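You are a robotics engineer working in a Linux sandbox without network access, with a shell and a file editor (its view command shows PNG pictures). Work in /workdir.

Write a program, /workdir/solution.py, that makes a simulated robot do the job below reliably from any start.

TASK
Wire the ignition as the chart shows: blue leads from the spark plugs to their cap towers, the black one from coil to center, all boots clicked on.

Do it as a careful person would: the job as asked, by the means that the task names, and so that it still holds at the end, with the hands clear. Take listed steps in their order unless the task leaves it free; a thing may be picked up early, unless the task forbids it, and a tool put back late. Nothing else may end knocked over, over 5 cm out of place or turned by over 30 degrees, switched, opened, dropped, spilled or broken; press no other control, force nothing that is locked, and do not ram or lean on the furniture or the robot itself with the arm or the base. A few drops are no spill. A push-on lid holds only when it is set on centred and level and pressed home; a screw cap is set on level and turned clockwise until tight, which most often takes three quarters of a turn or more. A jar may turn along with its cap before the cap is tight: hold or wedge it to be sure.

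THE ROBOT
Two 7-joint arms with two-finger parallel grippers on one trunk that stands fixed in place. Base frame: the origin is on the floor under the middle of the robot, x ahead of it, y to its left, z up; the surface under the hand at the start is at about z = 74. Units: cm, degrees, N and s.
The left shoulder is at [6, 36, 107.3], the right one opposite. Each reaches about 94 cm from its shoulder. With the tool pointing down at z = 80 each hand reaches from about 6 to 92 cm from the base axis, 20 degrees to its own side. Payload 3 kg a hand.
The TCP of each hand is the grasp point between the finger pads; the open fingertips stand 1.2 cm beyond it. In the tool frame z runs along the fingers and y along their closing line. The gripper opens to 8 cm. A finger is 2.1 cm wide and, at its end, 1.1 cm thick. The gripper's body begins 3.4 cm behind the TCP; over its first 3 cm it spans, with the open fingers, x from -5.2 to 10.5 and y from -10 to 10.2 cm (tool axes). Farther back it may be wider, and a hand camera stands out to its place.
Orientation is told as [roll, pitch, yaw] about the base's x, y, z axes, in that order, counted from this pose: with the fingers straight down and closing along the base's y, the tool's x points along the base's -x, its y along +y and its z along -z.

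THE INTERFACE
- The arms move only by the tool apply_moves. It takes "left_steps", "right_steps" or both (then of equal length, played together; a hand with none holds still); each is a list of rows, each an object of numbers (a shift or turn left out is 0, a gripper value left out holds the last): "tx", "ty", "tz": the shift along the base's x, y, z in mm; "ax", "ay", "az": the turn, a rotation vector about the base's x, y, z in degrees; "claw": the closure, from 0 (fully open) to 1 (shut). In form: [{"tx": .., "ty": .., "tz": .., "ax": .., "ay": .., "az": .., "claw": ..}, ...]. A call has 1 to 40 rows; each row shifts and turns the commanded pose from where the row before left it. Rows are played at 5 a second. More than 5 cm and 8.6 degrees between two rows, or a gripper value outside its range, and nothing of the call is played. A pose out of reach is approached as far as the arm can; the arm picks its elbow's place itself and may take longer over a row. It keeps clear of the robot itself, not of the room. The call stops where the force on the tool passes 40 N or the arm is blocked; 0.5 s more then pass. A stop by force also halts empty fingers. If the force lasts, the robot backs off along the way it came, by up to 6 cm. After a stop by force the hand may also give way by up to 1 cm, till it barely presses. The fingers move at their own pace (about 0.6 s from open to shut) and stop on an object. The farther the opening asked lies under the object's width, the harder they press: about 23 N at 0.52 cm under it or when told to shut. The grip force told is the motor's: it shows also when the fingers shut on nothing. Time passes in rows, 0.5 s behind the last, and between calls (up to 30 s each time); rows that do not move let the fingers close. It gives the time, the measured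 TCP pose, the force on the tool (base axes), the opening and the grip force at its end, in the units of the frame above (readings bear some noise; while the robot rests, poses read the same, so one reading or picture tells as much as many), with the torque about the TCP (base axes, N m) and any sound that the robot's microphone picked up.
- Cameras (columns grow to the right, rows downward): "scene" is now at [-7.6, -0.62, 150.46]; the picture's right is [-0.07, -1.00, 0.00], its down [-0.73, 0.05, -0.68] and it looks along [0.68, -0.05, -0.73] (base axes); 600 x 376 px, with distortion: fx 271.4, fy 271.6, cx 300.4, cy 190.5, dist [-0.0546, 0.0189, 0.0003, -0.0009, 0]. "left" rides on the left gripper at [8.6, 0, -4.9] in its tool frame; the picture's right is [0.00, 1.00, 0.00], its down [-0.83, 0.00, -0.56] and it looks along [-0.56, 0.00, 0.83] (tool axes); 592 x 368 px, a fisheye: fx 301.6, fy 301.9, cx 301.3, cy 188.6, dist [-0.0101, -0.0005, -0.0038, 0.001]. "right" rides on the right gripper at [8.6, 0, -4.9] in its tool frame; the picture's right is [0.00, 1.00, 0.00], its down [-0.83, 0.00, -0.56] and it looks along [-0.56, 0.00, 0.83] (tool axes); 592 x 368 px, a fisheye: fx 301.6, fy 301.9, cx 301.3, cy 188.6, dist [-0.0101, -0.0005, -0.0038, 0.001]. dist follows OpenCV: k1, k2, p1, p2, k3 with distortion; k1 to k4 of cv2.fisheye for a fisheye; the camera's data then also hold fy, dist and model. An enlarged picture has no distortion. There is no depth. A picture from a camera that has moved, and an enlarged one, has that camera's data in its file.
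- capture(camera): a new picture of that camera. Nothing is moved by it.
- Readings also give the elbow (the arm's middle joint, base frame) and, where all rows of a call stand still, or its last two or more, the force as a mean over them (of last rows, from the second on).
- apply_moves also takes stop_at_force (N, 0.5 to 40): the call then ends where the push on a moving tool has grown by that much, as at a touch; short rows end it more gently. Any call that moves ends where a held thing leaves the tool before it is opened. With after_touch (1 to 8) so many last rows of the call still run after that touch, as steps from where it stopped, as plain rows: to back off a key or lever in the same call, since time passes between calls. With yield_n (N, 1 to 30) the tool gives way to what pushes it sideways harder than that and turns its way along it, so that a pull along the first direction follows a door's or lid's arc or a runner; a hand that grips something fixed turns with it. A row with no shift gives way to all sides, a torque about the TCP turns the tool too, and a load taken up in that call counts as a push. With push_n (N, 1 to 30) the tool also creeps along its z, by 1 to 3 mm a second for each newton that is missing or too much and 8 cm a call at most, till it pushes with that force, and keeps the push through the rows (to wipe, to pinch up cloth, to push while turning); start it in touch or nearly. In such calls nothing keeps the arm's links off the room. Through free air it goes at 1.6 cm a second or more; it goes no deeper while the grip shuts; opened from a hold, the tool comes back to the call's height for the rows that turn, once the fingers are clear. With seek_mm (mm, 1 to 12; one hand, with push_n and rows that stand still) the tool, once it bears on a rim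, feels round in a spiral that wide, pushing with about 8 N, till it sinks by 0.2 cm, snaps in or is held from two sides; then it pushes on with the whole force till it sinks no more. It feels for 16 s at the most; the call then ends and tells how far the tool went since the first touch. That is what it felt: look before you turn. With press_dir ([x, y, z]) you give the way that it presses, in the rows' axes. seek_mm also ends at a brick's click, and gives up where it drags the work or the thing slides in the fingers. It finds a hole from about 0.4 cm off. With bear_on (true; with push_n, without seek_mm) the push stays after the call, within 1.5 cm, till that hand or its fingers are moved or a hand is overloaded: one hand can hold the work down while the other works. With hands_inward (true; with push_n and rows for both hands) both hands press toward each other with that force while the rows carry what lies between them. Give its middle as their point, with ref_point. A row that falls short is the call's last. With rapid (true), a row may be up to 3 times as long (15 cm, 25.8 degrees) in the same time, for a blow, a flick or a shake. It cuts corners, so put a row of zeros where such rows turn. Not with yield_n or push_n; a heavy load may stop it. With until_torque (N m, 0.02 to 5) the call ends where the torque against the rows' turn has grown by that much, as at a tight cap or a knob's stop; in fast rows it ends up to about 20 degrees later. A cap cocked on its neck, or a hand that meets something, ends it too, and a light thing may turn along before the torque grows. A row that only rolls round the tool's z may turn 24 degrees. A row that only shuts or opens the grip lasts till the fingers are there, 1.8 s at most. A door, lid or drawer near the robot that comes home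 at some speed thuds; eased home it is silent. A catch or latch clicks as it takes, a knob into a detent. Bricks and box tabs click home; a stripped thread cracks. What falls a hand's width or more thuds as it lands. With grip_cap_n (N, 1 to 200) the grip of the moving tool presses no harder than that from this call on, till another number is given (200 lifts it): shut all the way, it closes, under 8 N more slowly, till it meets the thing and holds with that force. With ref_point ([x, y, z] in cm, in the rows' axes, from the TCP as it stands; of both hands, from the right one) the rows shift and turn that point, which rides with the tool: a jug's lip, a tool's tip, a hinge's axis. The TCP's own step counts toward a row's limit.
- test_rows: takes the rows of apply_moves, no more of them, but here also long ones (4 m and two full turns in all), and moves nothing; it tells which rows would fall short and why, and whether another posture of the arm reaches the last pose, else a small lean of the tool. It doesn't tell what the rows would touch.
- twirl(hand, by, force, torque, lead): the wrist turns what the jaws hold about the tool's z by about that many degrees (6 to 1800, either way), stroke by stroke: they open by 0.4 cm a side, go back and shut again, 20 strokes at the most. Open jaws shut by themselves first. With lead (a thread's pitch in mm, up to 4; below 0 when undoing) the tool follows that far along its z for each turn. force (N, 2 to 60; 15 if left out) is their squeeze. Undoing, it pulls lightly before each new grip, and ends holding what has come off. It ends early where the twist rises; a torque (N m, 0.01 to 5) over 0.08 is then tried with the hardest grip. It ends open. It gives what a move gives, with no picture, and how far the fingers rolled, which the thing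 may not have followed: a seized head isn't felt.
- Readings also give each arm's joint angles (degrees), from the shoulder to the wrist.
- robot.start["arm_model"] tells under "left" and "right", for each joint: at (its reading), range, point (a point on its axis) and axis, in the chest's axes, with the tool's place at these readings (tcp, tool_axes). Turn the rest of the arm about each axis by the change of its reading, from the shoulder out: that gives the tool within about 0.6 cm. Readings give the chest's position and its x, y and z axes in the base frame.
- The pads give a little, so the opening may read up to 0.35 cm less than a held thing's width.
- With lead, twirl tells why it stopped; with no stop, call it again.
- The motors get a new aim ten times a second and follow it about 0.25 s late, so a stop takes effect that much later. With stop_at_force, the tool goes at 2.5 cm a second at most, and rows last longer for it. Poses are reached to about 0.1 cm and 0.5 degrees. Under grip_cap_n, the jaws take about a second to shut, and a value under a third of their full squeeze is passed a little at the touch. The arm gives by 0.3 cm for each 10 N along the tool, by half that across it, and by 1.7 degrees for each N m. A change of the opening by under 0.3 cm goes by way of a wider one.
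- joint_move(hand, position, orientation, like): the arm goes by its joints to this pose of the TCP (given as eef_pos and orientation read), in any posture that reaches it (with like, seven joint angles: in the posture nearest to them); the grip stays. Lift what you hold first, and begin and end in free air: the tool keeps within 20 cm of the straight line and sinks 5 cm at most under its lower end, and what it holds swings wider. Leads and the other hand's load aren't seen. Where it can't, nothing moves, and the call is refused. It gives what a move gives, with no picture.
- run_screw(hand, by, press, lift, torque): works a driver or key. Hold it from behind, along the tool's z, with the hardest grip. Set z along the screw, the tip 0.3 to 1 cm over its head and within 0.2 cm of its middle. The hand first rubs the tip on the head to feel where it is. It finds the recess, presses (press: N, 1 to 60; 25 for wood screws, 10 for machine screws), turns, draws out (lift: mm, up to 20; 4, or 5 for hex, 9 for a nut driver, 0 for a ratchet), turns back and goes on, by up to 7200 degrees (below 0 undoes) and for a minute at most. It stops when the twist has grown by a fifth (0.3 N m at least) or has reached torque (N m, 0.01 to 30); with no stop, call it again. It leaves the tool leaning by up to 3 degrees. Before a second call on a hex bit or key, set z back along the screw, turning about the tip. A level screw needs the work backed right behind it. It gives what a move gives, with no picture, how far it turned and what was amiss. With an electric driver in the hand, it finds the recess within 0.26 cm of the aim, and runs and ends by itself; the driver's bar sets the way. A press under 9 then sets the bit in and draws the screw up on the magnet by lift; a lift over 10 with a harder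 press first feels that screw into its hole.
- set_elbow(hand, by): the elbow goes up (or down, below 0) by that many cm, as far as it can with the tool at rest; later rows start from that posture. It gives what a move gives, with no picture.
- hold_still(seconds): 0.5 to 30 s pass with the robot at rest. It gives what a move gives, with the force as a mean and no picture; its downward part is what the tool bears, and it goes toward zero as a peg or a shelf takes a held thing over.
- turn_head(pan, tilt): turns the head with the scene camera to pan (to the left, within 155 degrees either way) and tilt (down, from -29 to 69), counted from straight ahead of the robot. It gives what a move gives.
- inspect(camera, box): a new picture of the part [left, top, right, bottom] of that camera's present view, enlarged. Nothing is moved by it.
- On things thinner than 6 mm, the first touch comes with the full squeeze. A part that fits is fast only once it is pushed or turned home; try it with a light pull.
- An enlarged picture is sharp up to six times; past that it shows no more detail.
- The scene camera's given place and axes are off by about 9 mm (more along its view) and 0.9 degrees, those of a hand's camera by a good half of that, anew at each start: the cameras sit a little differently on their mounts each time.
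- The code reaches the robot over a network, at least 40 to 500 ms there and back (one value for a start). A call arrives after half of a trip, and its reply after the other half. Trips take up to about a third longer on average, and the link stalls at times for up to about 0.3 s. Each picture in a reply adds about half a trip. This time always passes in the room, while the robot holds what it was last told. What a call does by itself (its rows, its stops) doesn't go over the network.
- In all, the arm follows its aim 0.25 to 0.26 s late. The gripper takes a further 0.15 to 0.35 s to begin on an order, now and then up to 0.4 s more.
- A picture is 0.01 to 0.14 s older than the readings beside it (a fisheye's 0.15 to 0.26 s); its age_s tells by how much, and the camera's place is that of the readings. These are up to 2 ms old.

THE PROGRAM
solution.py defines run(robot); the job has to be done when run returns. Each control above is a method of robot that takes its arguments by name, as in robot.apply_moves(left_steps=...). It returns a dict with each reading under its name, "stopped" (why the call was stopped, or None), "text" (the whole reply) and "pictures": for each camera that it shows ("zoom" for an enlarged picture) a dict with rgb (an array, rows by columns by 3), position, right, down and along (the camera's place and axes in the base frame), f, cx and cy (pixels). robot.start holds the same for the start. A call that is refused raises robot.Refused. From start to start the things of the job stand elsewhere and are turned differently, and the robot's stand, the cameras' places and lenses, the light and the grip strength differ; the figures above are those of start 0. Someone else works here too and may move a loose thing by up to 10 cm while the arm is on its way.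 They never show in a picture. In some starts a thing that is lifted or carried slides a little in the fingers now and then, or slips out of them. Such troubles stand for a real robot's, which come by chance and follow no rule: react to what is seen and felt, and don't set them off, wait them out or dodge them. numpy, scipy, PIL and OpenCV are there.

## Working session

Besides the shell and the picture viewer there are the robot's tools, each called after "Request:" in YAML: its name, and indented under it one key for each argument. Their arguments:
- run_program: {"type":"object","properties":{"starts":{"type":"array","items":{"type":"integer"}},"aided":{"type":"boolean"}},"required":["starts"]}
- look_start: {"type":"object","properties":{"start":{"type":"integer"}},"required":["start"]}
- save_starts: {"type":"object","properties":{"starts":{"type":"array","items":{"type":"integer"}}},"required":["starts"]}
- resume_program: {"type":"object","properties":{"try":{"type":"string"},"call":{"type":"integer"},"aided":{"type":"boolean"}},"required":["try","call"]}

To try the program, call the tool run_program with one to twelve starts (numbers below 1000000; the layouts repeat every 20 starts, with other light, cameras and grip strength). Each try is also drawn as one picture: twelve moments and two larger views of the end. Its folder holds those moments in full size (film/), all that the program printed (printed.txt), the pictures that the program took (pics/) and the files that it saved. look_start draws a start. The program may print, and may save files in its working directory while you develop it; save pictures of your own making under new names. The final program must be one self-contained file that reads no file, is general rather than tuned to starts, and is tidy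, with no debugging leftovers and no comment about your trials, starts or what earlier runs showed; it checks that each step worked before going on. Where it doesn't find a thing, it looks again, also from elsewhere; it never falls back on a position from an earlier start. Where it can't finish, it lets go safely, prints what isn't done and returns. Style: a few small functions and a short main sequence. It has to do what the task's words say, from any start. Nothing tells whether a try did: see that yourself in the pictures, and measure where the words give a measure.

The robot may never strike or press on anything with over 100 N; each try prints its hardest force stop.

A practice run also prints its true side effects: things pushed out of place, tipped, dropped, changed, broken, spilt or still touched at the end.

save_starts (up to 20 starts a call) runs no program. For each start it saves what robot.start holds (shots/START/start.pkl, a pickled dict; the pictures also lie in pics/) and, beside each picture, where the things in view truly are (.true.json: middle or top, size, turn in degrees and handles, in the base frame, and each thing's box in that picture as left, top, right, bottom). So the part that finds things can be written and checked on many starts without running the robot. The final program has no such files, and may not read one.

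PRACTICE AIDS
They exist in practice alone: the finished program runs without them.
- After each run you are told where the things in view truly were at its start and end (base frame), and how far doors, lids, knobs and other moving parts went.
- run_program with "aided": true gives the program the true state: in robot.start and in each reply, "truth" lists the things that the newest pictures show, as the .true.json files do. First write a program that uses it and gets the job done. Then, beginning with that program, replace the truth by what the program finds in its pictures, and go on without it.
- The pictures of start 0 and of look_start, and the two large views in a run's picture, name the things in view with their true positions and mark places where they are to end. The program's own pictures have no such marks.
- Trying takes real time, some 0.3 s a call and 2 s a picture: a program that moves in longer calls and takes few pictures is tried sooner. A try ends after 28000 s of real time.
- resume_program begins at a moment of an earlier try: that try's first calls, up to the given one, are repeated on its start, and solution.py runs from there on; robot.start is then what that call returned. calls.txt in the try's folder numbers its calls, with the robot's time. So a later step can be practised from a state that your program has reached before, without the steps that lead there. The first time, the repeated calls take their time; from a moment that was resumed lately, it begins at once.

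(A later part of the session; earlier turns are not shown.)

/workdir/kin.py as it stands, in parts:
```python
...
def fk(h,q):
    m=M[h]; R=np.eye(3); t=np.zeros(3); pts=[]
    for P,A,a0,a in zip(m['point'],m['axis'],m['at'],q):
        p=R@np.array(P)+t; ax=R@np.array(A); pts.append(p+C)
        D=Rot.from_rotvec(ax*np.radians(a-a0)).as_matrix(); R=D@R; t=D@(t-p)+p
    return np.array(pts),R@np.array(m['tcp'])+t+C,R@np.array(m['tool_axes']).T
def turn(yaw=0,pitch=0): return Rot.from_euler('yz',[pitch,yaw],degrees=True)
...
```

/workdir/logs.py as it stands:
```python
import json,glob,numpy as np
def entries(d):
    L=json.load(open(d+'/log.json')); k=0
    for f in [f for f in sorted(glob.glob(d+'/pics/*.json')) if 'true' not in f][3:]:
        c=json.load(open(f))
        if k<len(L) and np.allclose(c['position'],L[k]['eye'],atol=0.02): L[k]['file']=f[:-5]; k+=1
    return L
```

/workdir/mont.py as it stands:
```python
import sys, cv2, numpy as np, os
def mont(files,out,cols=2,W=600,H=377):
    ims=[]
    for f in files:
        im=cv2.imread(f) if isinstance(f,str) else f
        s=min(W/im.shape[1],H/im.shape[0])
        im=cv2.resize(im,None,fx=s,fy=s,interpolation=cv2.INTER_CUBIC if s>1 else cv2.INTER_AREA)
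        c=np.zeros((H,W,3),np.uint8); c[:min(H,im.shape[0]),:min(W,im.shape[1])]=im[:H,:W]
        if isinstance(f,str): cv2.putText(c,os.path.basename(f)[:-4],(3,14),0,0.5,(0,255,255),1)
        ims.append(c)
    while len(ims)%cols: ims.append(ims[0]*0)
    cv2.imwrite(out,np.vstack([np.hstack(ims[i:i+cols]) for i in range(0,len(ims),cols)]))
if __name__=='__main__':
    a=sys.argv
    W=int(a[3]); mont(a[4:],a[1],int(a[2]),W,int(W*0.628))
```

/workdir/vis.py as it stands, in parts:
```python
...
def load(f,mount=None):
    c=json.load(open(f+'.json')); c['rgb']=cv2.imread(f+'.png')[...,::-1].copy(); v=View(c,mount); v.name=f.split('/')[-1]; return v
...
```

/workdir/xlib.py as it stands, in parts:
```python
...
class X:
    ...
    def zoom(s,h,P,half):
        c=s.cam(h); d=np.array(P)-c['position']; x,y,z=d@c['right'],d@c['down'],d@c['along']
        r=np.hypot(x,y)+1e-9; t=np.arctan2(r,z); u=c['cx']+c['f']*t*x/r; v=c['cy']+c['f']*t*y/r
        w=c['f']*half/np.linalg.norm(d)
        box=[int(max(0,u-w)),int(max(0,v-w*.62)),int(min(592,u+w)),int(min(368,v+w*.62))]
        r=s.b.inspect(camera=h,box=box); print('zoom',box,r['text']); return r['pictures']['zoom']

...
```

Request:
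run_program:
  starts: [2,10]

```text
start 2: the program ran to its end; ended at 72 s after 46 calls; force stops 0; side effects: none; picture: runs/013_start2/film.png
truly, at the start (base frame, cm): blue spark lead middle [64.0, 16.5, 75.6]; blue lead boot middle [80.4, 16.5, 76.3], turned 180.0 degrees; blue lead boot middle [47.6, 16.5, 76.3], turned 0.0 degrees; blue spark lead middle [64.0, 21.3, 75.6]; blue lead boot middle [80.4, 21.3, 76.3], turned 180.0 degrees; blue lead boot middle [47.6, 21.3, 76.3], turned 0.0 degrees; blue spark lead middle [64.0, 26.1, 75.6]; blue lead boot middle [80.4, 26.1, 76.3], turned 180.0 degrees; blue lead boot middle [47.6, 26.1, 76.3], turned 0.0 degrees; blue spark lead middle [64.0, 30.9, 75.6]; blue lead boot middle [80.4, 30.9, 76.3], turned 180.0 degrees; blue lead boot middle [47.6, 30.9, 76.3], turned 0.0 degrees; blue spark lead middle [64.0, -33.8, 75.6]; blue lead boot middle [80.4, -33.8, 76.3], turned 180.0 degrees; blue lead boot middle [47.6, -33.8, 76.3], turned 0.0 degrees; blue spark lead middle [64.0, -38.6, 75.6]
truly, at the end (base frame, cm): blue spark lead middle [64.0, 16.5, 75.6]; blue lead boot middle [80.4, 16.4, 76.3], turned 180.0 degrees; blue lead boot middle [47.6, 16.5, 76.3], turned 1.0 degrees; blue spark lead middle [64.0, 21.3, 75.6]; blue lead boot middle [80.4, 21.3, 76.3], turned -179.0 degrees; blue lead boot middle [47.6, 21.3, 76.3], turned 0.0 degrees; blue spark lead middle [64.0, 26.1, 75.6]; blue lead boot middle [80.4, 26.2, 76.3], turned -179.0 degrees; blue lead boot middle [47.7, 26.1, 76.3], turned 0.0 degrees; blue spark lead middle [64.0, 30.9, 75.6]; blue lead boot middle [80.4, 30.9, 76.3], turned 180.0 degrees; blue lead boot middle [47.6, 30.9, 76.3], turned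 0.0 degrees; blue spark lead middle [64.0, -33.8, 75.6]; blue lead boot middle [80.4, -33.8, 76.3], turned 180.0 degrees; blue lead boot middle [47.6, -33.8, 76.3], turned 0.0 degrees; blue spark lead middle [64.0, -38.6, 75.6]
[0.08 0.19 0.03] [ 0.13 -0.01  0.17]0.0 t10.1 | [-0.05 -0.02 -0.09] [-0.01 -0.02 -0.03]0.5 t11.1 | [-0.04  0.   -0.09] [-0.02 -0.01 -0.03]-0.2 t12.3
[-0.23  0.18 -0.09] [-0.18  0.01  0.1 ]-0.3 t20.9 | [-0.23  0.15 -0.01] [-0.19  0.01  0.06]0.0 t22.1 | [-0.05  0.03  0.  ] [ 0.02  0.   -0.01]0.0 t23.0 | [-0.05  0.03  0.  ] [ 0.04  0.09 -0.03]0.4 t24.2
[-0.18 -0.13 -0.07] [0.28 0.2  0.57]11.4 t33.1 | [-0.03  0.14 -0.04] [ 0.05 -0.01 -0.53]0.5 t34.0 | [-0.02  0.13 -0.02] [ 0.04  0.   -0.5 ]0.2 t35.2
[ 0.01 -0.31  0.63] [-0.29 -0.15  0.  ]1.0 t43.5 | [ 0.01 -0.29  0.6 ] [-0.32 -0.14  0.  ]-0.2 t44.8 | [-0.23 -0.07 -0.51] [0.08 0.05 0.01]0.2 t45.8 | [-0.23 -0.07 -0.48] [0.08 0.06 0.04]-0.2 t47.1
[-0.06  0.24 -0.07] [-0.05  0.13 -0.04]0.5 t56.0 | [0.08 0.01 0.04] [ 0.04  0.01 -0.03]-0.9 t57.0 | [ 0.04 -0.12  0.06] [ 0.05  0.   -0.03]0.7 t58.2
[ 0.08  0.27 -0.07] [ 0.12 -0.01  0.15]0.7 t66.5 | [ 0.07  0.27 -0.08] [ 0.1  -0.01  0.15]-0.3 t67.8 | [-0.01 -0.18  0.02] [-0.01  0.01  0.  ]-0.4 t68.7 | [-0.02 -0.18  0.01] [ 0.01 -0.01  0.01]0.3 t70.0

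start 10: the program ran to its end; ended at 64 s after 46 calls; force stops 0; side effects: none; picture: runs/013_start10/film.png
truly, at the start (base frame, cm): blue spark lead middle [64.0, 16.5, 75.6]; blue lead boot middle [80.4, 16.5, 76.3], turned -180.0 degrees; blue lead boot middle [47.6, 16.5, 76.3], turned 0.0 degrees; blue spark lead middle [64.0, 21.3, 75.6]; blue lead boot middle [80.4, 21.3, 76.3], turned -180.0 degrees; blue lead boot middle [47.6, 21.3, 76.3], turned 0.0 degrees; blue spark lead middle [64.0, 26.1, 75.6]; blue lead boot middle [80.4, 26.1, 76.3], turned -180.0 degrees; blue lead boot middle [47.6, 26.1, 76.3], turned 0.0 degrees; blue spark lead middle [64.0, 30.9, 75.6]; blue lead boot middle [80.4, 30.9, 76.3], turned -180.0 degrees; blue lead boot middle [47.6, 30.9, 76.3], turned 0.0 degrees; blue spark lead middle [64.0, -33.8, 75.6]; blue lead boot middle [80.4, -33.8, 76.3], turned -180.0 degrees; blue lead boot middle [47.6, -33.8, 76.3], turned 0.0 degrees; blue spark lead middle [64.0, -38.6, 75.6]
truly, at the end (base frame, cm): blue spark lead middle [64.0, 16.5, 75.6]; blue lead boot middle [80.4, 16.5, 76.3], turned -180.0 degrees; blue lead boot middle [47.6, 16.5, 76.3], turned 1.0 degrees; blue spark lead middle [64.0, 21.3, 75.6]; blue lead boot middle [80.4, 21.3, 76.3], turned -180.0 degrees; blue lead boot middle [47.6, 21.3, 76.3], turned 0.0 degrees; blue spark lead middle [64.0, 26.1, 75.6]; blue lead boot middle [80.4, 26.1, 76.3], turned -180.0 degrees; blue lead boot middle [47.6, 26.1, 76.3], turned 0.0 degrees; blue spark lead middle [64.0, 30.9, 75.6]; blue lead boot middle [80.4, 30.9, 76.3], turned -180.0 degrees; blue lead boot middle [47.6, 30.9, 76.3], turned 0.0 degrees; blue spark lead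 middle [64.0, -33.8, 75.6]; blue lead boot middle [80.4, -33.8, 76.3], turned -180.0 degrees; blue lead boot middle [47.6, -33.8, 76.3], turned 0.0 degrees; blue spark lead middle [64.0, -38.6, 75.6]
[-0.29  0.16 -0.09] [ 0.02 -0.26 -0.02]0.2 t9.3 | [-0.03 -0.06 -0.03] [0.01 0.14 0.05]-0.5 t10.1 | [-0.02 -0.06  0.01] [0.01 0.13 0.04]-0.4 t11.1
[ 0.07 -0.03  0.11] [-0.14 -0.13 -0.26]-0.1 t19.0 | [ 0.05 -0.01  0.06] [-0.13 -0.13 -0.25]-0.3 t20.0 | [-0.08  0.07  0.03] [ 0.06 -0.03 -0.1 ]-0.2 t20.8 | [-0.06  0.09  0.05] [ 0.06 -0.01 -0.08]-0.1 t21.9
[-0.12 -0.25  0.22] [-0.09 -0.18  0.1 ]1.3 t30.1 | [ 0.08 -0.06  0.15] [0.08 0.06 0.08]0.1 t30.9 | [ 0.07 -0.04  0.11] [0.08 0.03 0.08]0.2 t31.9
[-0.04  0.19  0.09] [-0.14 -0.19 -0.17]0.2 t39.4 | [-0.05  0.18  0.09] [-0.17 -0.19 -0.18]-0.1 t40.5 | [ 0.01 -0.06  0.  ] [0.01 0.   0.  ]0.2 t41.3 | [ 0.   -0.05 -0.01] [0.03 0.01 0.02]-0.3 t42.3
[-0.13 -0.12  0.11] [-0.1   0.17 -0.05]0.9 t50.2 | [-0.02  0.09 -0.01] [ 0.09 -0.08 -0.04]0.3 t51.0 | [ 0.01  0.1  -0.01] [ 0.05 -0.09 -0.02]-0.8 t52.1
[-0.05 -0.09  0.  ] [-0.06 -0.08  0.03]0.8 t59.7 | [-0.05 -0.07 -0.02] [-0.04 -0.12 -0.01]0.1 t60.8 | [-0.06 -0.11 -0.02] [-0.03  0.06 -0.04]-0.2 t61.6 | [-0.05 -0.06 -0.02] [-0.03  0.08 -0.04]-0.1 t62.6
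```

```bash
cd /workdir && cat > k3.py <<'E'
from kin import *
def ik2(h,p,R,q0):
    T=R.as_matrix()@np.diag([-1,1,-1.]); rng=np.array(M[h]['range']); q0=np.array(q0,float)
    def res(x):
        _,t,r=fk(h,x); return np.r_[t-p,20*Rot.from_matrix(r@T.T).as_rotvec(),(x-q0)*0.003,x[2]*0.0003]
    f=least_squares(res,np.clip(q0,rng[:,0]+.1,rng[:,1]-.1),bounds=(rng[:,0],rng[:,1])); return f.x,np.linalg.norm(res(f.x)[:6])
def path(h,pts,q):
    for a,b in zip(pts,pts[1:]):
        worst=0
        for s in np.linspace(0,1,9)[1:]:
            v=np.array(a)*(1-s)+np.array(b)*s; q,e=ik2(h,v[:3],turn(v[3],v[4]),q); worst=max(worst,e)
        P=fk(h,q)[0]
        print(h,b,q.round(),round(worst,2),'elbow',P[3],'wrist',P[4])
    return q
home=[2,-11,0,139,0,52,2]
for yaw in (75,90):
    q=path('right',[[52,-34,102,0,0],[52,-10,104,yaw,-50],[53,12,104,yaw,-101],[55,20,104,yaw,-101],[53,3,102,yaw,-7],[55.5,-7,85,-28,-7]],home)
q=path('left',[[52,34,102,0,0],[47,16.5,77,0,-7],[66,16.5,112,0,-7],[58,30,131,-105,-7],[60,28,102,-105,-7],[74.5,2.5,95,-135,-7],[73.8,-7.5,100,-90,-7],[73.8,-7.5,87.5,-80,-7],[69.5,-10,87.5,-105,-7]],home)
q=path('right',[[52,-34,102,0,0],[47,-38.6,77,0,-7],[66,-38.6,112,0,-7],[58,-40,131,105,-7],[60,-38,102,105,-7],[74.5,-12,95,135,-7],[73.8,-2.5,87.5,105,-7],[70.5,-19.5,88,180,-7]],home)
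E
python k3.py
```

```text
right [52, -10, 104, 75, -50] [  46.   -9.  -22.  141.   73.   35. -110.] 0.0 elbow [ 10.1 -36.2 139.7] wrist [ 40.4 -21.3 119.7]
right [53, 12, 104, 75, -101] [  50.   19.  -14.  126.  142.   76. -155.] 0.0 elbow [ 19.2 -23.5 134.4] wrist [ 43.7  -8.1 107.9]
right [55, 20, 104, 75, -101] [  52.   28.  -11.  111.  147.   69. -154.] 0.0 elbow [ 20.9 -19.6 131.3] wrist [ 45.6  -0.1 107.8]
right [53, 3, 102, 75, -7] [ 72.  13. -35. 114.  15.  51. -46.] 0.0 elbow [ 14.7 -24.4 136.5] wrist [ 44.7  -3.7 121.8]
right [55.5, -7, 85, -28, -7] [ 79.  33. -46. 123.  32.  33.  39.] 0.0 elbow [ 16.2 -15.5 130.5] wrist [ 44.7  -7.5 104.7]
right [52, -10, 104, 90, -50] [  39.   -5.  -21.  136.   65.   51. -116.] 0.0 elbow [ 11.8 -35.  139.4] wrist [ 44.1 -23.4 120.2]
right [53, 12, 104, 90, -101] [  40.   24.   -9.  120.  124.   83. -147.] 0.0 elbow [ 22.2 -24.  133. ] wrist [ 48.2  -9.7 107.3]
right [55, 20, 104, 90, -101] [  44.   32.   -7.  106.  129.   76. -145.] 0.0 elbow [ 23.8 -20.4 129.7] wrist [ 49.9  -1.7 107.1]
right [53, 3, 102, 90, -7] [ 67.  13. -30. 112.  15.  53. -61.] 0.0 elbow [ 15.4 -24.7 136.5] wrist [ 45.3  -3.8 122. ]
right [55.5, -7, 85, -28, -7] [ 78.  33. -45. 124.  31.  33.  40.] 0.0 elbow [ 16.4 -15.8 130.7] wrist [ 44.7  -7.7 104.7]
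left [47, 16.5, 77, 0, -7] [ 29.  23.  -5. 147. -16.   4.  40.] 0.0 elbow [ 23.9  27.1 133.1] wrist [37.8 22.1 96.7]
left [66, 16.5, 112, 0, -7] [ 19.   9.  -1. 101.  -2.  63.  20.] 0.0 elbow [ 18.4  31.8 137.2] wrist [ 55.2  19.4 131.5]
left [58, 30, 131, -105, -7] [  12.   -3.   -8.   86.    7.   98. -100.] 0.0 elbow [ 12.7  35.7 139.2] wrist [ 49.9  33.2 151.7]
left [60, 28, 102, -105, -7] [  13.    3.   -6.  122.    9.   56. -104.] 0.0 elbow [ 16.   34.7 138.3] wrist [ 51.9  30.7 122.8]
left [74.5, 2.5, 95, -135, -7] [  23.   50.    3.   61.    5.   72. -112.] 0.0 elbow [ 32.9  24.2 121.4] wrist [ 68.2   7.8 115.9]
left [73.8, -7.5, 100, -90, -7] [ 32.  59.  -3.  38.   9.  79. -60.] 0.0 elbow [ 32.7  19.6 116.6] wrist [ 66.2  -0.6 120. ]
left [73.8, -7.5, 87.5, -80, -7] [ 34.  61.  -4.  53.  10.  62. -52.] 0.0 elbow [ 32.6  18.9 115.3] wrist [ 65.6  -1.  107.4]
left [69.5, -10, 87.5, -105, -7] [ 34.  56.   1.  61.   7.  61. -74.] 0.0 elbow [ 31.4  18.6 118. ] wrist [ 62.6  -3.  107.7]
right [47, -38.6, 77, 0, -7] [ -5.  20.   2. 155.   2.  -2.  -6.] 0.0 elbow [ 24.6 -37.4 134.1] wrist [ 35.8 -37.7  96.5]
right [66, -38.6, 112, 0, -7] [ -4.   3.   1. 109.   0.  61.  -3.] 0.0 elbow [ 16.1 -36.5 138.3] wrist [ 54.8 -38.2 131.5]
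right [58, -40, 131, 105, -7] [  -4.   -2.   -3.   85.    6.   99. -111.] 0.0 elbow [ 13.1 -36.9 139.2] wrist [ 49.9 -41.5 151.9]
right [60, -38, 102, 105, -7] [  -3.    3.   -1.  122.    8.   57. -113.] 0.0 elbow [ 15.9 -36.7 138.4] wrist [ 52.  -39.2 123. ]
right [74.5, -12, 95, 135, -7] [  12.   41.    8.   76.    1.   67. -117.] 0.0 elbow [ 32.1 -29.3 125.8] wrist [ 67.9 -16.5 116. ]
right [73.8, -2.5, 87.5, 105, -7] [ 22.  50.   4.  72.   5.  57. -83.] 0.0 elbow [ 33.1 -24.3 121.3] wrist [ 66.3  -8.2 107.9]
right [70.5, -19.5, 88, 180, -7] [   3.   37.   13.   93.   -8.   57. -162.] 0.0 elbow [ 31.4 -32.9 127.5] wrist [ 64.7 -22.3 109.6]
```

```bash
cd /workdir && python - <<'E'
import glob; from mont import mont
fs=[sorted(glob.glob(d+'/pics/*zoom.png'))[0] for d in sorted(glob.glob('runs/01[01]_start*'))]
mont(fs+[sorted(glob.glob('runs/010_start1/pics/*zoom.png'))[1]],'v/a.png',4,400,350)
E
```

```text
(no output)
```

View /workdir/v/a.png

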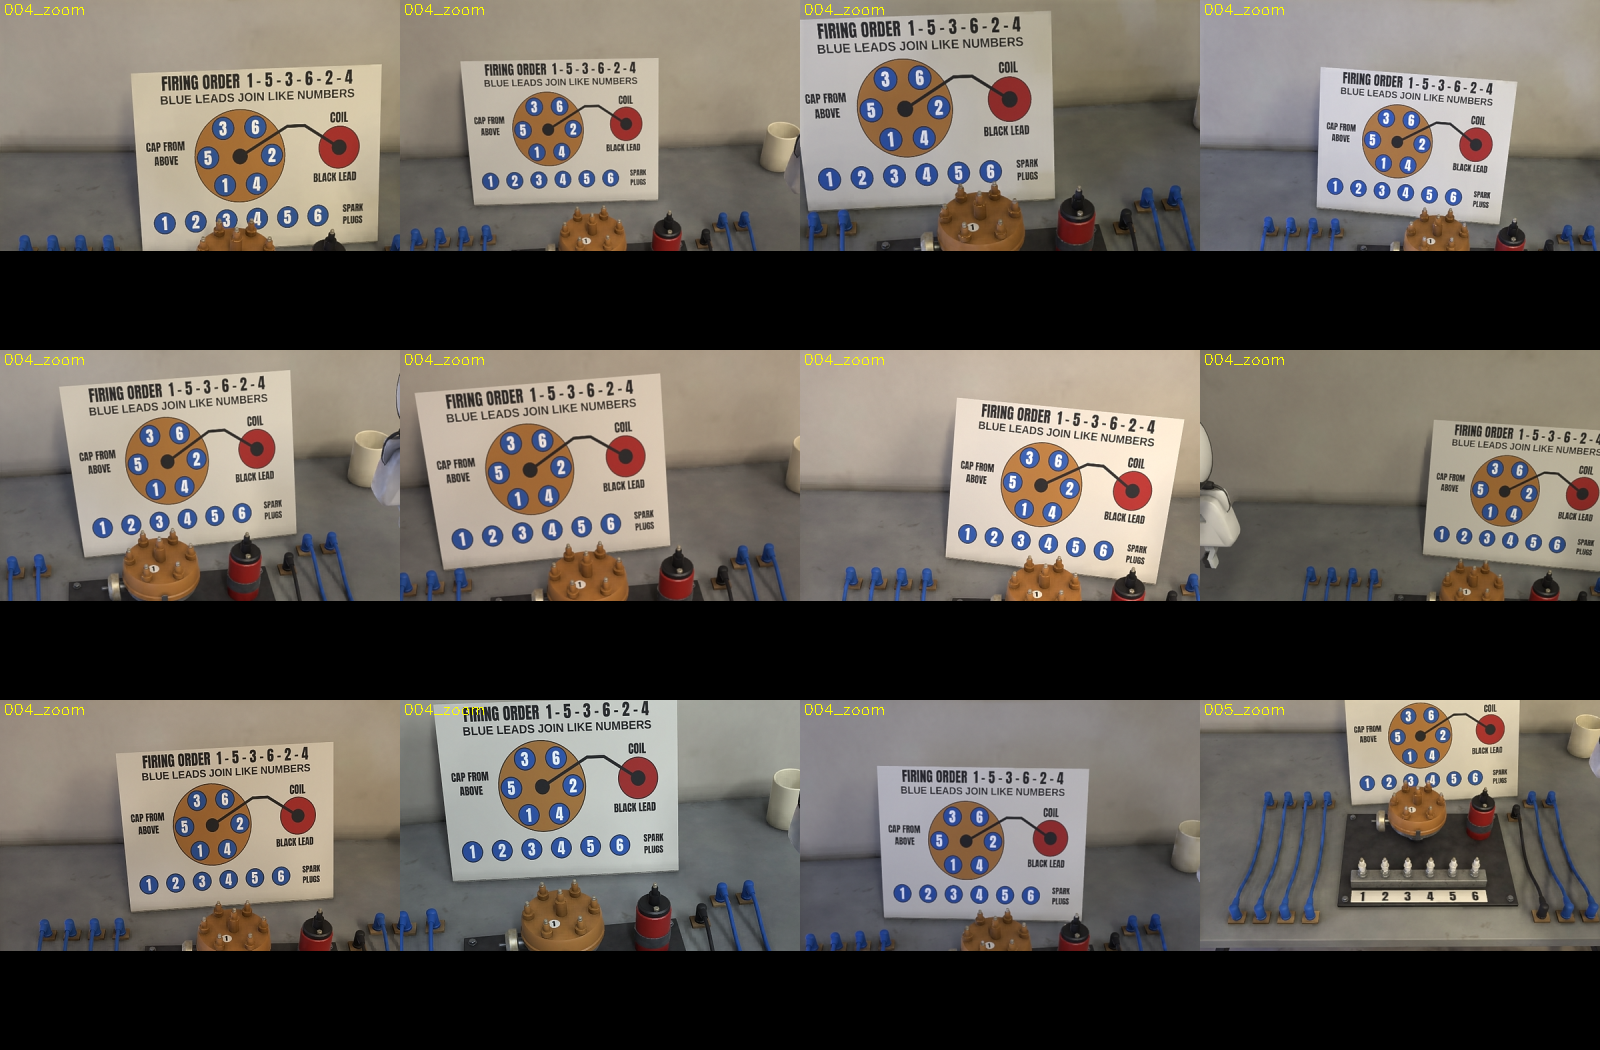

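```bash
cd /workdir && cat > see.py <<'E'
import cv2
import numpy as np
from scipy.optimize import least_squares, linear_sum_assignment
from scipy.spatial.transform import Rotation as Rot
UP = np.array([0., 0., 1.])
def lathe(*profile):
    a = np.linspace(0, 2 * np.pi, 40, endpoint=False)
    return np.vstack([np.c_[r * np.cos(a), r * np.sin(a), h + 0 * a] for h, r in profile])
BOOT = [(lathe((0, .98), (.3, .98)), 220),
        (lathe((.3, .9), (2.6, .9), (2.9, .86), (3.2, .65), (3.38, .3)), 220),
        (lathe((0, .7), (.8, .7), (2.2, .5), (2.3, .38))[:, ::-1] + 2.6 * UP, 220)]
STUD = [(lathe((-1.9, .5), (-.82, .5), (-.7, .42)), 20), (lathe((-.7, .3), (-.27, .315), (0, .22)), 220)]
PLUG = [(lathe((-2.15, .75), (-1.9, .75)), 220)] + STUD
TOWER = [(lathe((-2.6, .89), (-1.98, .89), (-1.9, .82)), 220)] + STUD
def edges(image):
    down, right = np.gradient(cv2.GaussianBlur(np.log(np.float32(image) + 25), (0, 0), 1), axis=(0, 1))
    slope = np.atleast_3d(right + 1j * down)
    size = np.linalg.norm(slope, axis=2)
    field = (slope ** 2).sum(2) / (size + 1e-4) / (size + .05)
    return np.float32(np.dstack([field.real, field.imag]))
class View:
    def __init__(self, picture, tool=Rot.identity(), mount=np.zeros(6)):
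        self.picture, self.tool, self.rgb = picture, tool, picture['rgb']
        self.f, self.centre = picture['f'], np.array([picture['cx'], picture['cy']])
        self.edges = edges(self.rgb)
        self.correct(mount)
    def correct(self, mount):
        given = np.array([self.picture[k] for k in ('right', 'down', 'along')])
        self.axes = Rot.from_rotvec(self.tool.apply(mount[3:]), degrees=True).apply(given)
        self.eye = self.picture['position'] + self.tool.apply(mount[:3])
    def project(self, points):
        seen = (points - self.eye) @ self.axes.T
        return seen[..., :2] / np.maximum(seen[..., 2:], .1) * self.f + self.centre
    def point(self, pixel, like):
        ray = np.r_[(pixel - self.centre) / self.f, 1] @ self.axes
        return self.eye + ray * np.linalg.norm(like - self.eye) / np.linalg.norm(ray)
    def scale(self, point):
        return self.f / np.linalg.norm(point - self.eye)
    def match(self, shape, place, turned, reach):
        parts = [self.project(turned.apply(cloud) + place) for cloud, _ in shape]
        corner = np.floor(np.vstack(parts).min(0)) - 5
        size = np.int32(np.vstack(parts).max(0) - corner + 6)
        if size.max() > 900:
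            return 0, place
        drawn = np.zeros(size[::-1], np.uint8)
        for pixels, (_, shade) in zip(parts, shape):
            cv2.fillConvexPoly(drawn, cv2.convexHull(np.int32((pixels - corner) * 16)), shade, cv2.LINE_AA, 4)
        pattern, pad = edges(drawn), int(reach * self.scale(place)) + 2
        window = cv2.warpAffine(self.edges, np.c_[np.eye(2), pad - corner], size + 2 * pad)
        scores = cv2.matchTemplate(window, pattern, cv2.TM_CCORR) / np.linalg.norm(pattern, axis=2).sum()
        _, best, _, (u, v) = cv2.minMaxLoc(scores[1:-1, 1:-1])
        fine = [(a - c) / (2 * min(a - 2 * b + c, -1e-9)) for a, b, c in (scores[v + 1, u:u + 3], scores[v:v + 3, u + 1])]
        return best, self.point(self.project(place) + [u, v] + np.clip(fine, -1, 1) + 1 - pad, place)
E
cat > dev.py <<'E'
import json,glob,time,numpy as np,cv2
from see import *
from logs import entries
from mont import mont
np.set_printoptions(precision=2,suppress=True,linewidth=200)
T={f'p{i+1}':np.array([55.5,6.5-4.6*i,82.0]) for i in range(6)}
for k,a in zip('153624',range(6)):
    t=np.radians(150-60*a); T['t'+k]=np.array([69.5+5*np.cos(t),-5+5*np.sin(t),87.25])
T['c']=np.array([69.5,-5,89.05]); T['coil']=np.array([70.5,-19.5,87.95])
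def pic(f):
    c=json.load(open(f+'.json')); c['rgb']=cv2.imread(f+'.png')[...,::-1].copy(); c['position']=np.array(c['position']); return c
def view(e,mount=np.zeros(6)): return View(pic(e['file']),Rot.from_euler('xyz',e['rpy'],degrees=True),mount)
def draw(v,shape,place,R,im=None,col=(0,255,0)):
    im=v.rgb[...,::-1].copy() if im is None else im
    for c,_ in shape: cv2.polylines(im,[cv2.convexHull(np.int32(v.project(R.apply(c)+place)*16))],True,col,1,cv2.LINE_AA,4)
    return im
RUNS=sorted(glob.glob('runs/01[01]_start*'))
E
python - <<'E'
from dev import *
ims=[]
for e in [e for e in entries(RUNS[0]) if e['tag']=='survey']:
    v=view(e); im=None; t0=time.time(); sc=[]
    for k,p in T.items():
        sh=PLUG if k[0]=='p' else TOWER
        s,q=v.match(sh,p,Rot.identity(),1.5); sc.append(s); im=draw(v,sh,q,Rot.identity(),im)
    print(v.f,v.scale(T['c']),np.array(sc),time.time()-t0); ims.append(im)
mont(ims[:6],'v/a.png',3,592,592)
E
```

```text
318.2 14.587344103346505 [0.35 0.32 0.37 0.32 0.23 0.26 0.34 0.22 0.27 0.29 0.32 0.36 0.24 0.23] 0.13689470291137695
232.1 11.468862599864844 [0.23 0.41 0.46 0.47 0.42 0.41 0.25 0.27 0.26 0.19 0.29 0.27 0.24 0.24] 0.11088299751281738
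266.7 16.290389733047796 [0.   0.37 0.32 0.31 0.21 0.21 0.37 0.35 0.3  0.3  0.3  0.33 0.32 0.23] 0.12381458282470703
250.6 14.060703392430403 [0.21 0.21 0.22 0.24 0.3  0.27 0.28 0.26 0.2  0.34 0.36 0.33 0.24 0.31] 0.1119234561920166
322.4 14.595005293870711 [0.34 0.34 0.38 0.31 0.22 0.28 0.32 0.26 0.3  0.31 0.34 0.34 0.26 0.26] 0.10811281204223633
232.9 11.46954749762759 [0.26 0.41 0.48 0.46 0.43 0.42 0.3  0.28 0.3  0.22 0.23 0.29 0.21 0.23] 0.1257002353668213
259.2 15.065060345871247 [0.16 0.21 0.26 0.21 0.32 0.28 0.34 0.35 0.26 0.32 0.37 0.37 0.32 0.28] 0.1116628646850586
265.7 15.384477933634429 [0.   0.33 0.29 0.25 0.26 0.24 0.36 0.35 0.31 0.31 0.3  0.3  0.29 0.18] 0.12836909294128418
```

View /workdir/v/a.png

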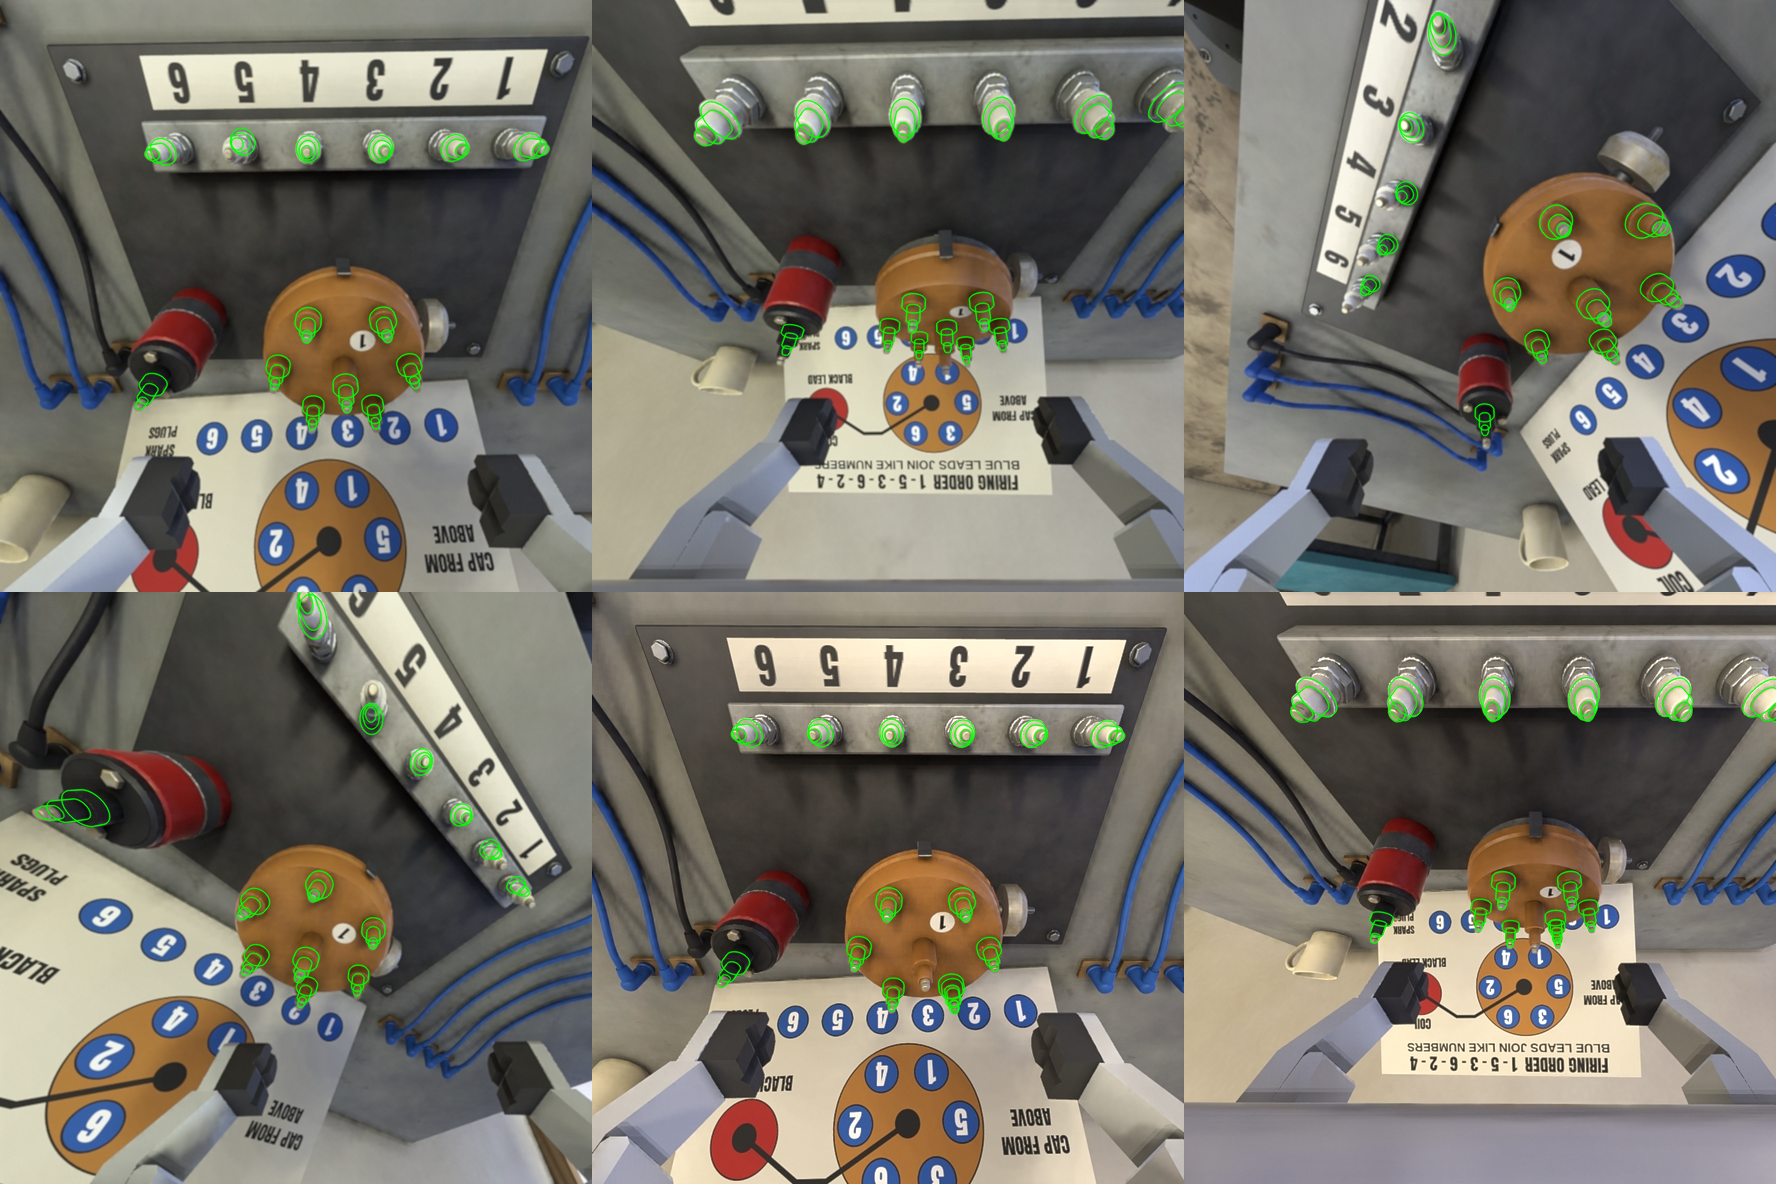

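```bash
cd /workdir && ls && cat see.py && cat dev.py logs.py
```

```text
ba0.pkl
dev.py
ex.py
ex2.py
exhead.py
exhead2.py
geo.py
k2.py
k3.py
kin.py
logs.py
mont.py
pics
pr.sh
runs
see.py
shots
solution.py
start0
t1.py
t2.py
v
vis.py
xlib.py
import cv2
import numpy as np
from scipy.optimize import least_squares, linear_sum_assignment
from scipy.spatial.transform import Rotation as Rot
UP = np.array([0., 0., 1.])
def lathe(*profile):
    a = np.linspace(0, 2 * np.pi, 40, endpoint=False)
    return np.vstack([np.c_[r * np.cos(a), r * np.sin(a), h + 0 * a] for h, r in profile])
BOOT = [(lathe((0, .98), (.3, .98)), 220),
        (lathe((.3, .9), (2.6, .9), (2.9, .86), (3.2, .65), (3.38, .3)), 220),
        (lathe((0, .7), (.8, .7), (2.2, .5), (2.3, .38))[:, ::-1] + 2.6 * UP, 220)]
STUD = [(lathe((-1.9, .5), (-.82, .5), (-.7, .42)), 20), (lathe((-.7, .3), (-.27, .315), (0, .22)), 220)]
PLUG = [(lathe((-2.15, .75), (-1.9, .75)), 220)] + STUD
TOWER = [(lathe((-2.6, .89), (-1.98, .89), (-1.9, .82)), 220)] + STUD
def edges(image):
    down, right = np.gradient(cv2.GaussianBlur(np.log(np.float32(image) + 25), (0, 0), 1), axis=(0, 1))
    slope = np.atleast_3d(right + 1j * down)
    size = np.linalg.norm(slope, axis=2)
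    field = (slope ** 2).sum(2) / (size + 1e-4) / (size + .05)
    return np.float32(np.dstack([field.real, field.imag]))
class View:
    def __init__(self, picture, tool=Rot.identity(), mount=np.zeros(6)):
        self.picture, self.tool, self.rgb = picture, tool, picture['rgb']
        self.f, self.centre = picture['f'], np.array([picture['cx'], picture['cy']])
        self.edges = edges(self.rgb)
        self.correct(mount)
    def correct(self, mount):
        given = np.array([self.picture[k] for k in ('right', 'down', 'along')])
        self.axes = Rot.from_rotvec(self.tool.apply(mount[3:]), degrees=True).apply(given)
        self.eye = self.picture['position'] + self.tool.apply(mount[:3])
    def project(self, points):
        seen = (points - self.eye) @ self.axes.T
        return seen[..., :2] / np.maximum(seen[..., 2:], .1) * self.f + self.centre
    def point(self, pixel, like):
        ray = np.r_[(pixel - self.centre) / self.f, 1] @ self.axes
        return self.eye + ray * np.linalg.norm(like - self.eye) / np.linalg.norm(ray)
    def scale(self, point):
        return self.f / np.linalg.norm(point - self.eye)
    def match(self, shape, place, turned, reach):
        parts = [self.project(turned.apply(cloud) + place) for cloud, _ in shape]
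        corner = np.floor(np.vstack(parts).min(0)) - 5
        size = np.int32(np.vstack(parts).max(0) - corner + 6)
        if size.max() > 900:
            return 0, place
        drawn = np.zeros(size[::-1], np.uint8)
        for pixels, (_, shade) in zip(parts, shape):
            cv2.fillConvexPoly(drawn, cv2.convexHull(np.int32((pixels - corner) * 16)), shade, cv2.LINE_AA, 4)
        pattern, pad = edges(drawn), int(reach * self.scale(place)) + 2
        window = cv2.warpAffine(self.edges, np.c_[np.eye(2), pad - corner], size + 2 * pad)
        scores = cv2.matchTemplate(window, pattern, cv2.TM_CCORR) / np.linalg.norm(pattern, axis=2).sum()
        _, best, _, (u, v) = cv2.minMaxLoc(scores[1:-1, 1:-1])
        fine = [(a - c) / (2 * min(a - 2 * b + c, -1e-9)) for a, b, c in (scores[v + 1, u:u + 3], scores[v:v + 3, u + 1])]
        return best, self.point(self.project(place) + [u, v] + np.clip(fine, -1, 1) + 1 - pad, place)
import json,glob,time,numpy as np,cv2
from see import *
from logs import entries
from mont import mont
np.set_printoptions(precision=2,suppress=True,linewidth=200)
T={f'p{i+1}':np.array([55.5,6.5-4.6*i,82.0]) for i in range(6)}
for k,a in zip('153624',range(6)):
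    t=np.radians(150-60*a); T['t'+k]=np.array([69.5+5*np.cos(t),-5+5*np.sin(t),87.25])
T['c']=np.array([69.5,-5,89.05]); T['coil']=np.array([70.5,-19.5,87.95])
def pic(f):
    c=json.load(open(f+'.json')); c['rgb']=cv2.imread(f+'.png')[...,::-1].copy(); c['position']=np.array(c['position']); return c
def view(e,mount=np.zeros(6)): return View(pic(e['file']),Rot.from_euler('xyz',e['rpy'],degrees=True),mount)
def draw(v,shape,place,R,im=None,col=(0,255,0)):
    im=v.rgb[...,::-1].copy() if im is None else im
    for c,_ in shape: cv2.polylines(im,[cv2.convexHull(np.int32(v.project(R.apply(c)+place)*16))],True,col,1,cv2.LINE_AA,4)
    return im
RUNS=sorted(glob.glob('runs/01[01]_start*'))
import json,glob,numpy as np
def entries(d):
    L=json.load(open(d+'/log.json')); k=0
    for f in [f for f in sorted(glob.glob(d+'/pics/*.json')) if 'true' not in f][3:]:
        c=json.load(open(f))
        if k<len(L) and np.allclose(c['position'],L[k]['eye'],atol=0.02): L[k]['file']=f[:-5]; k+=1
    return L
```

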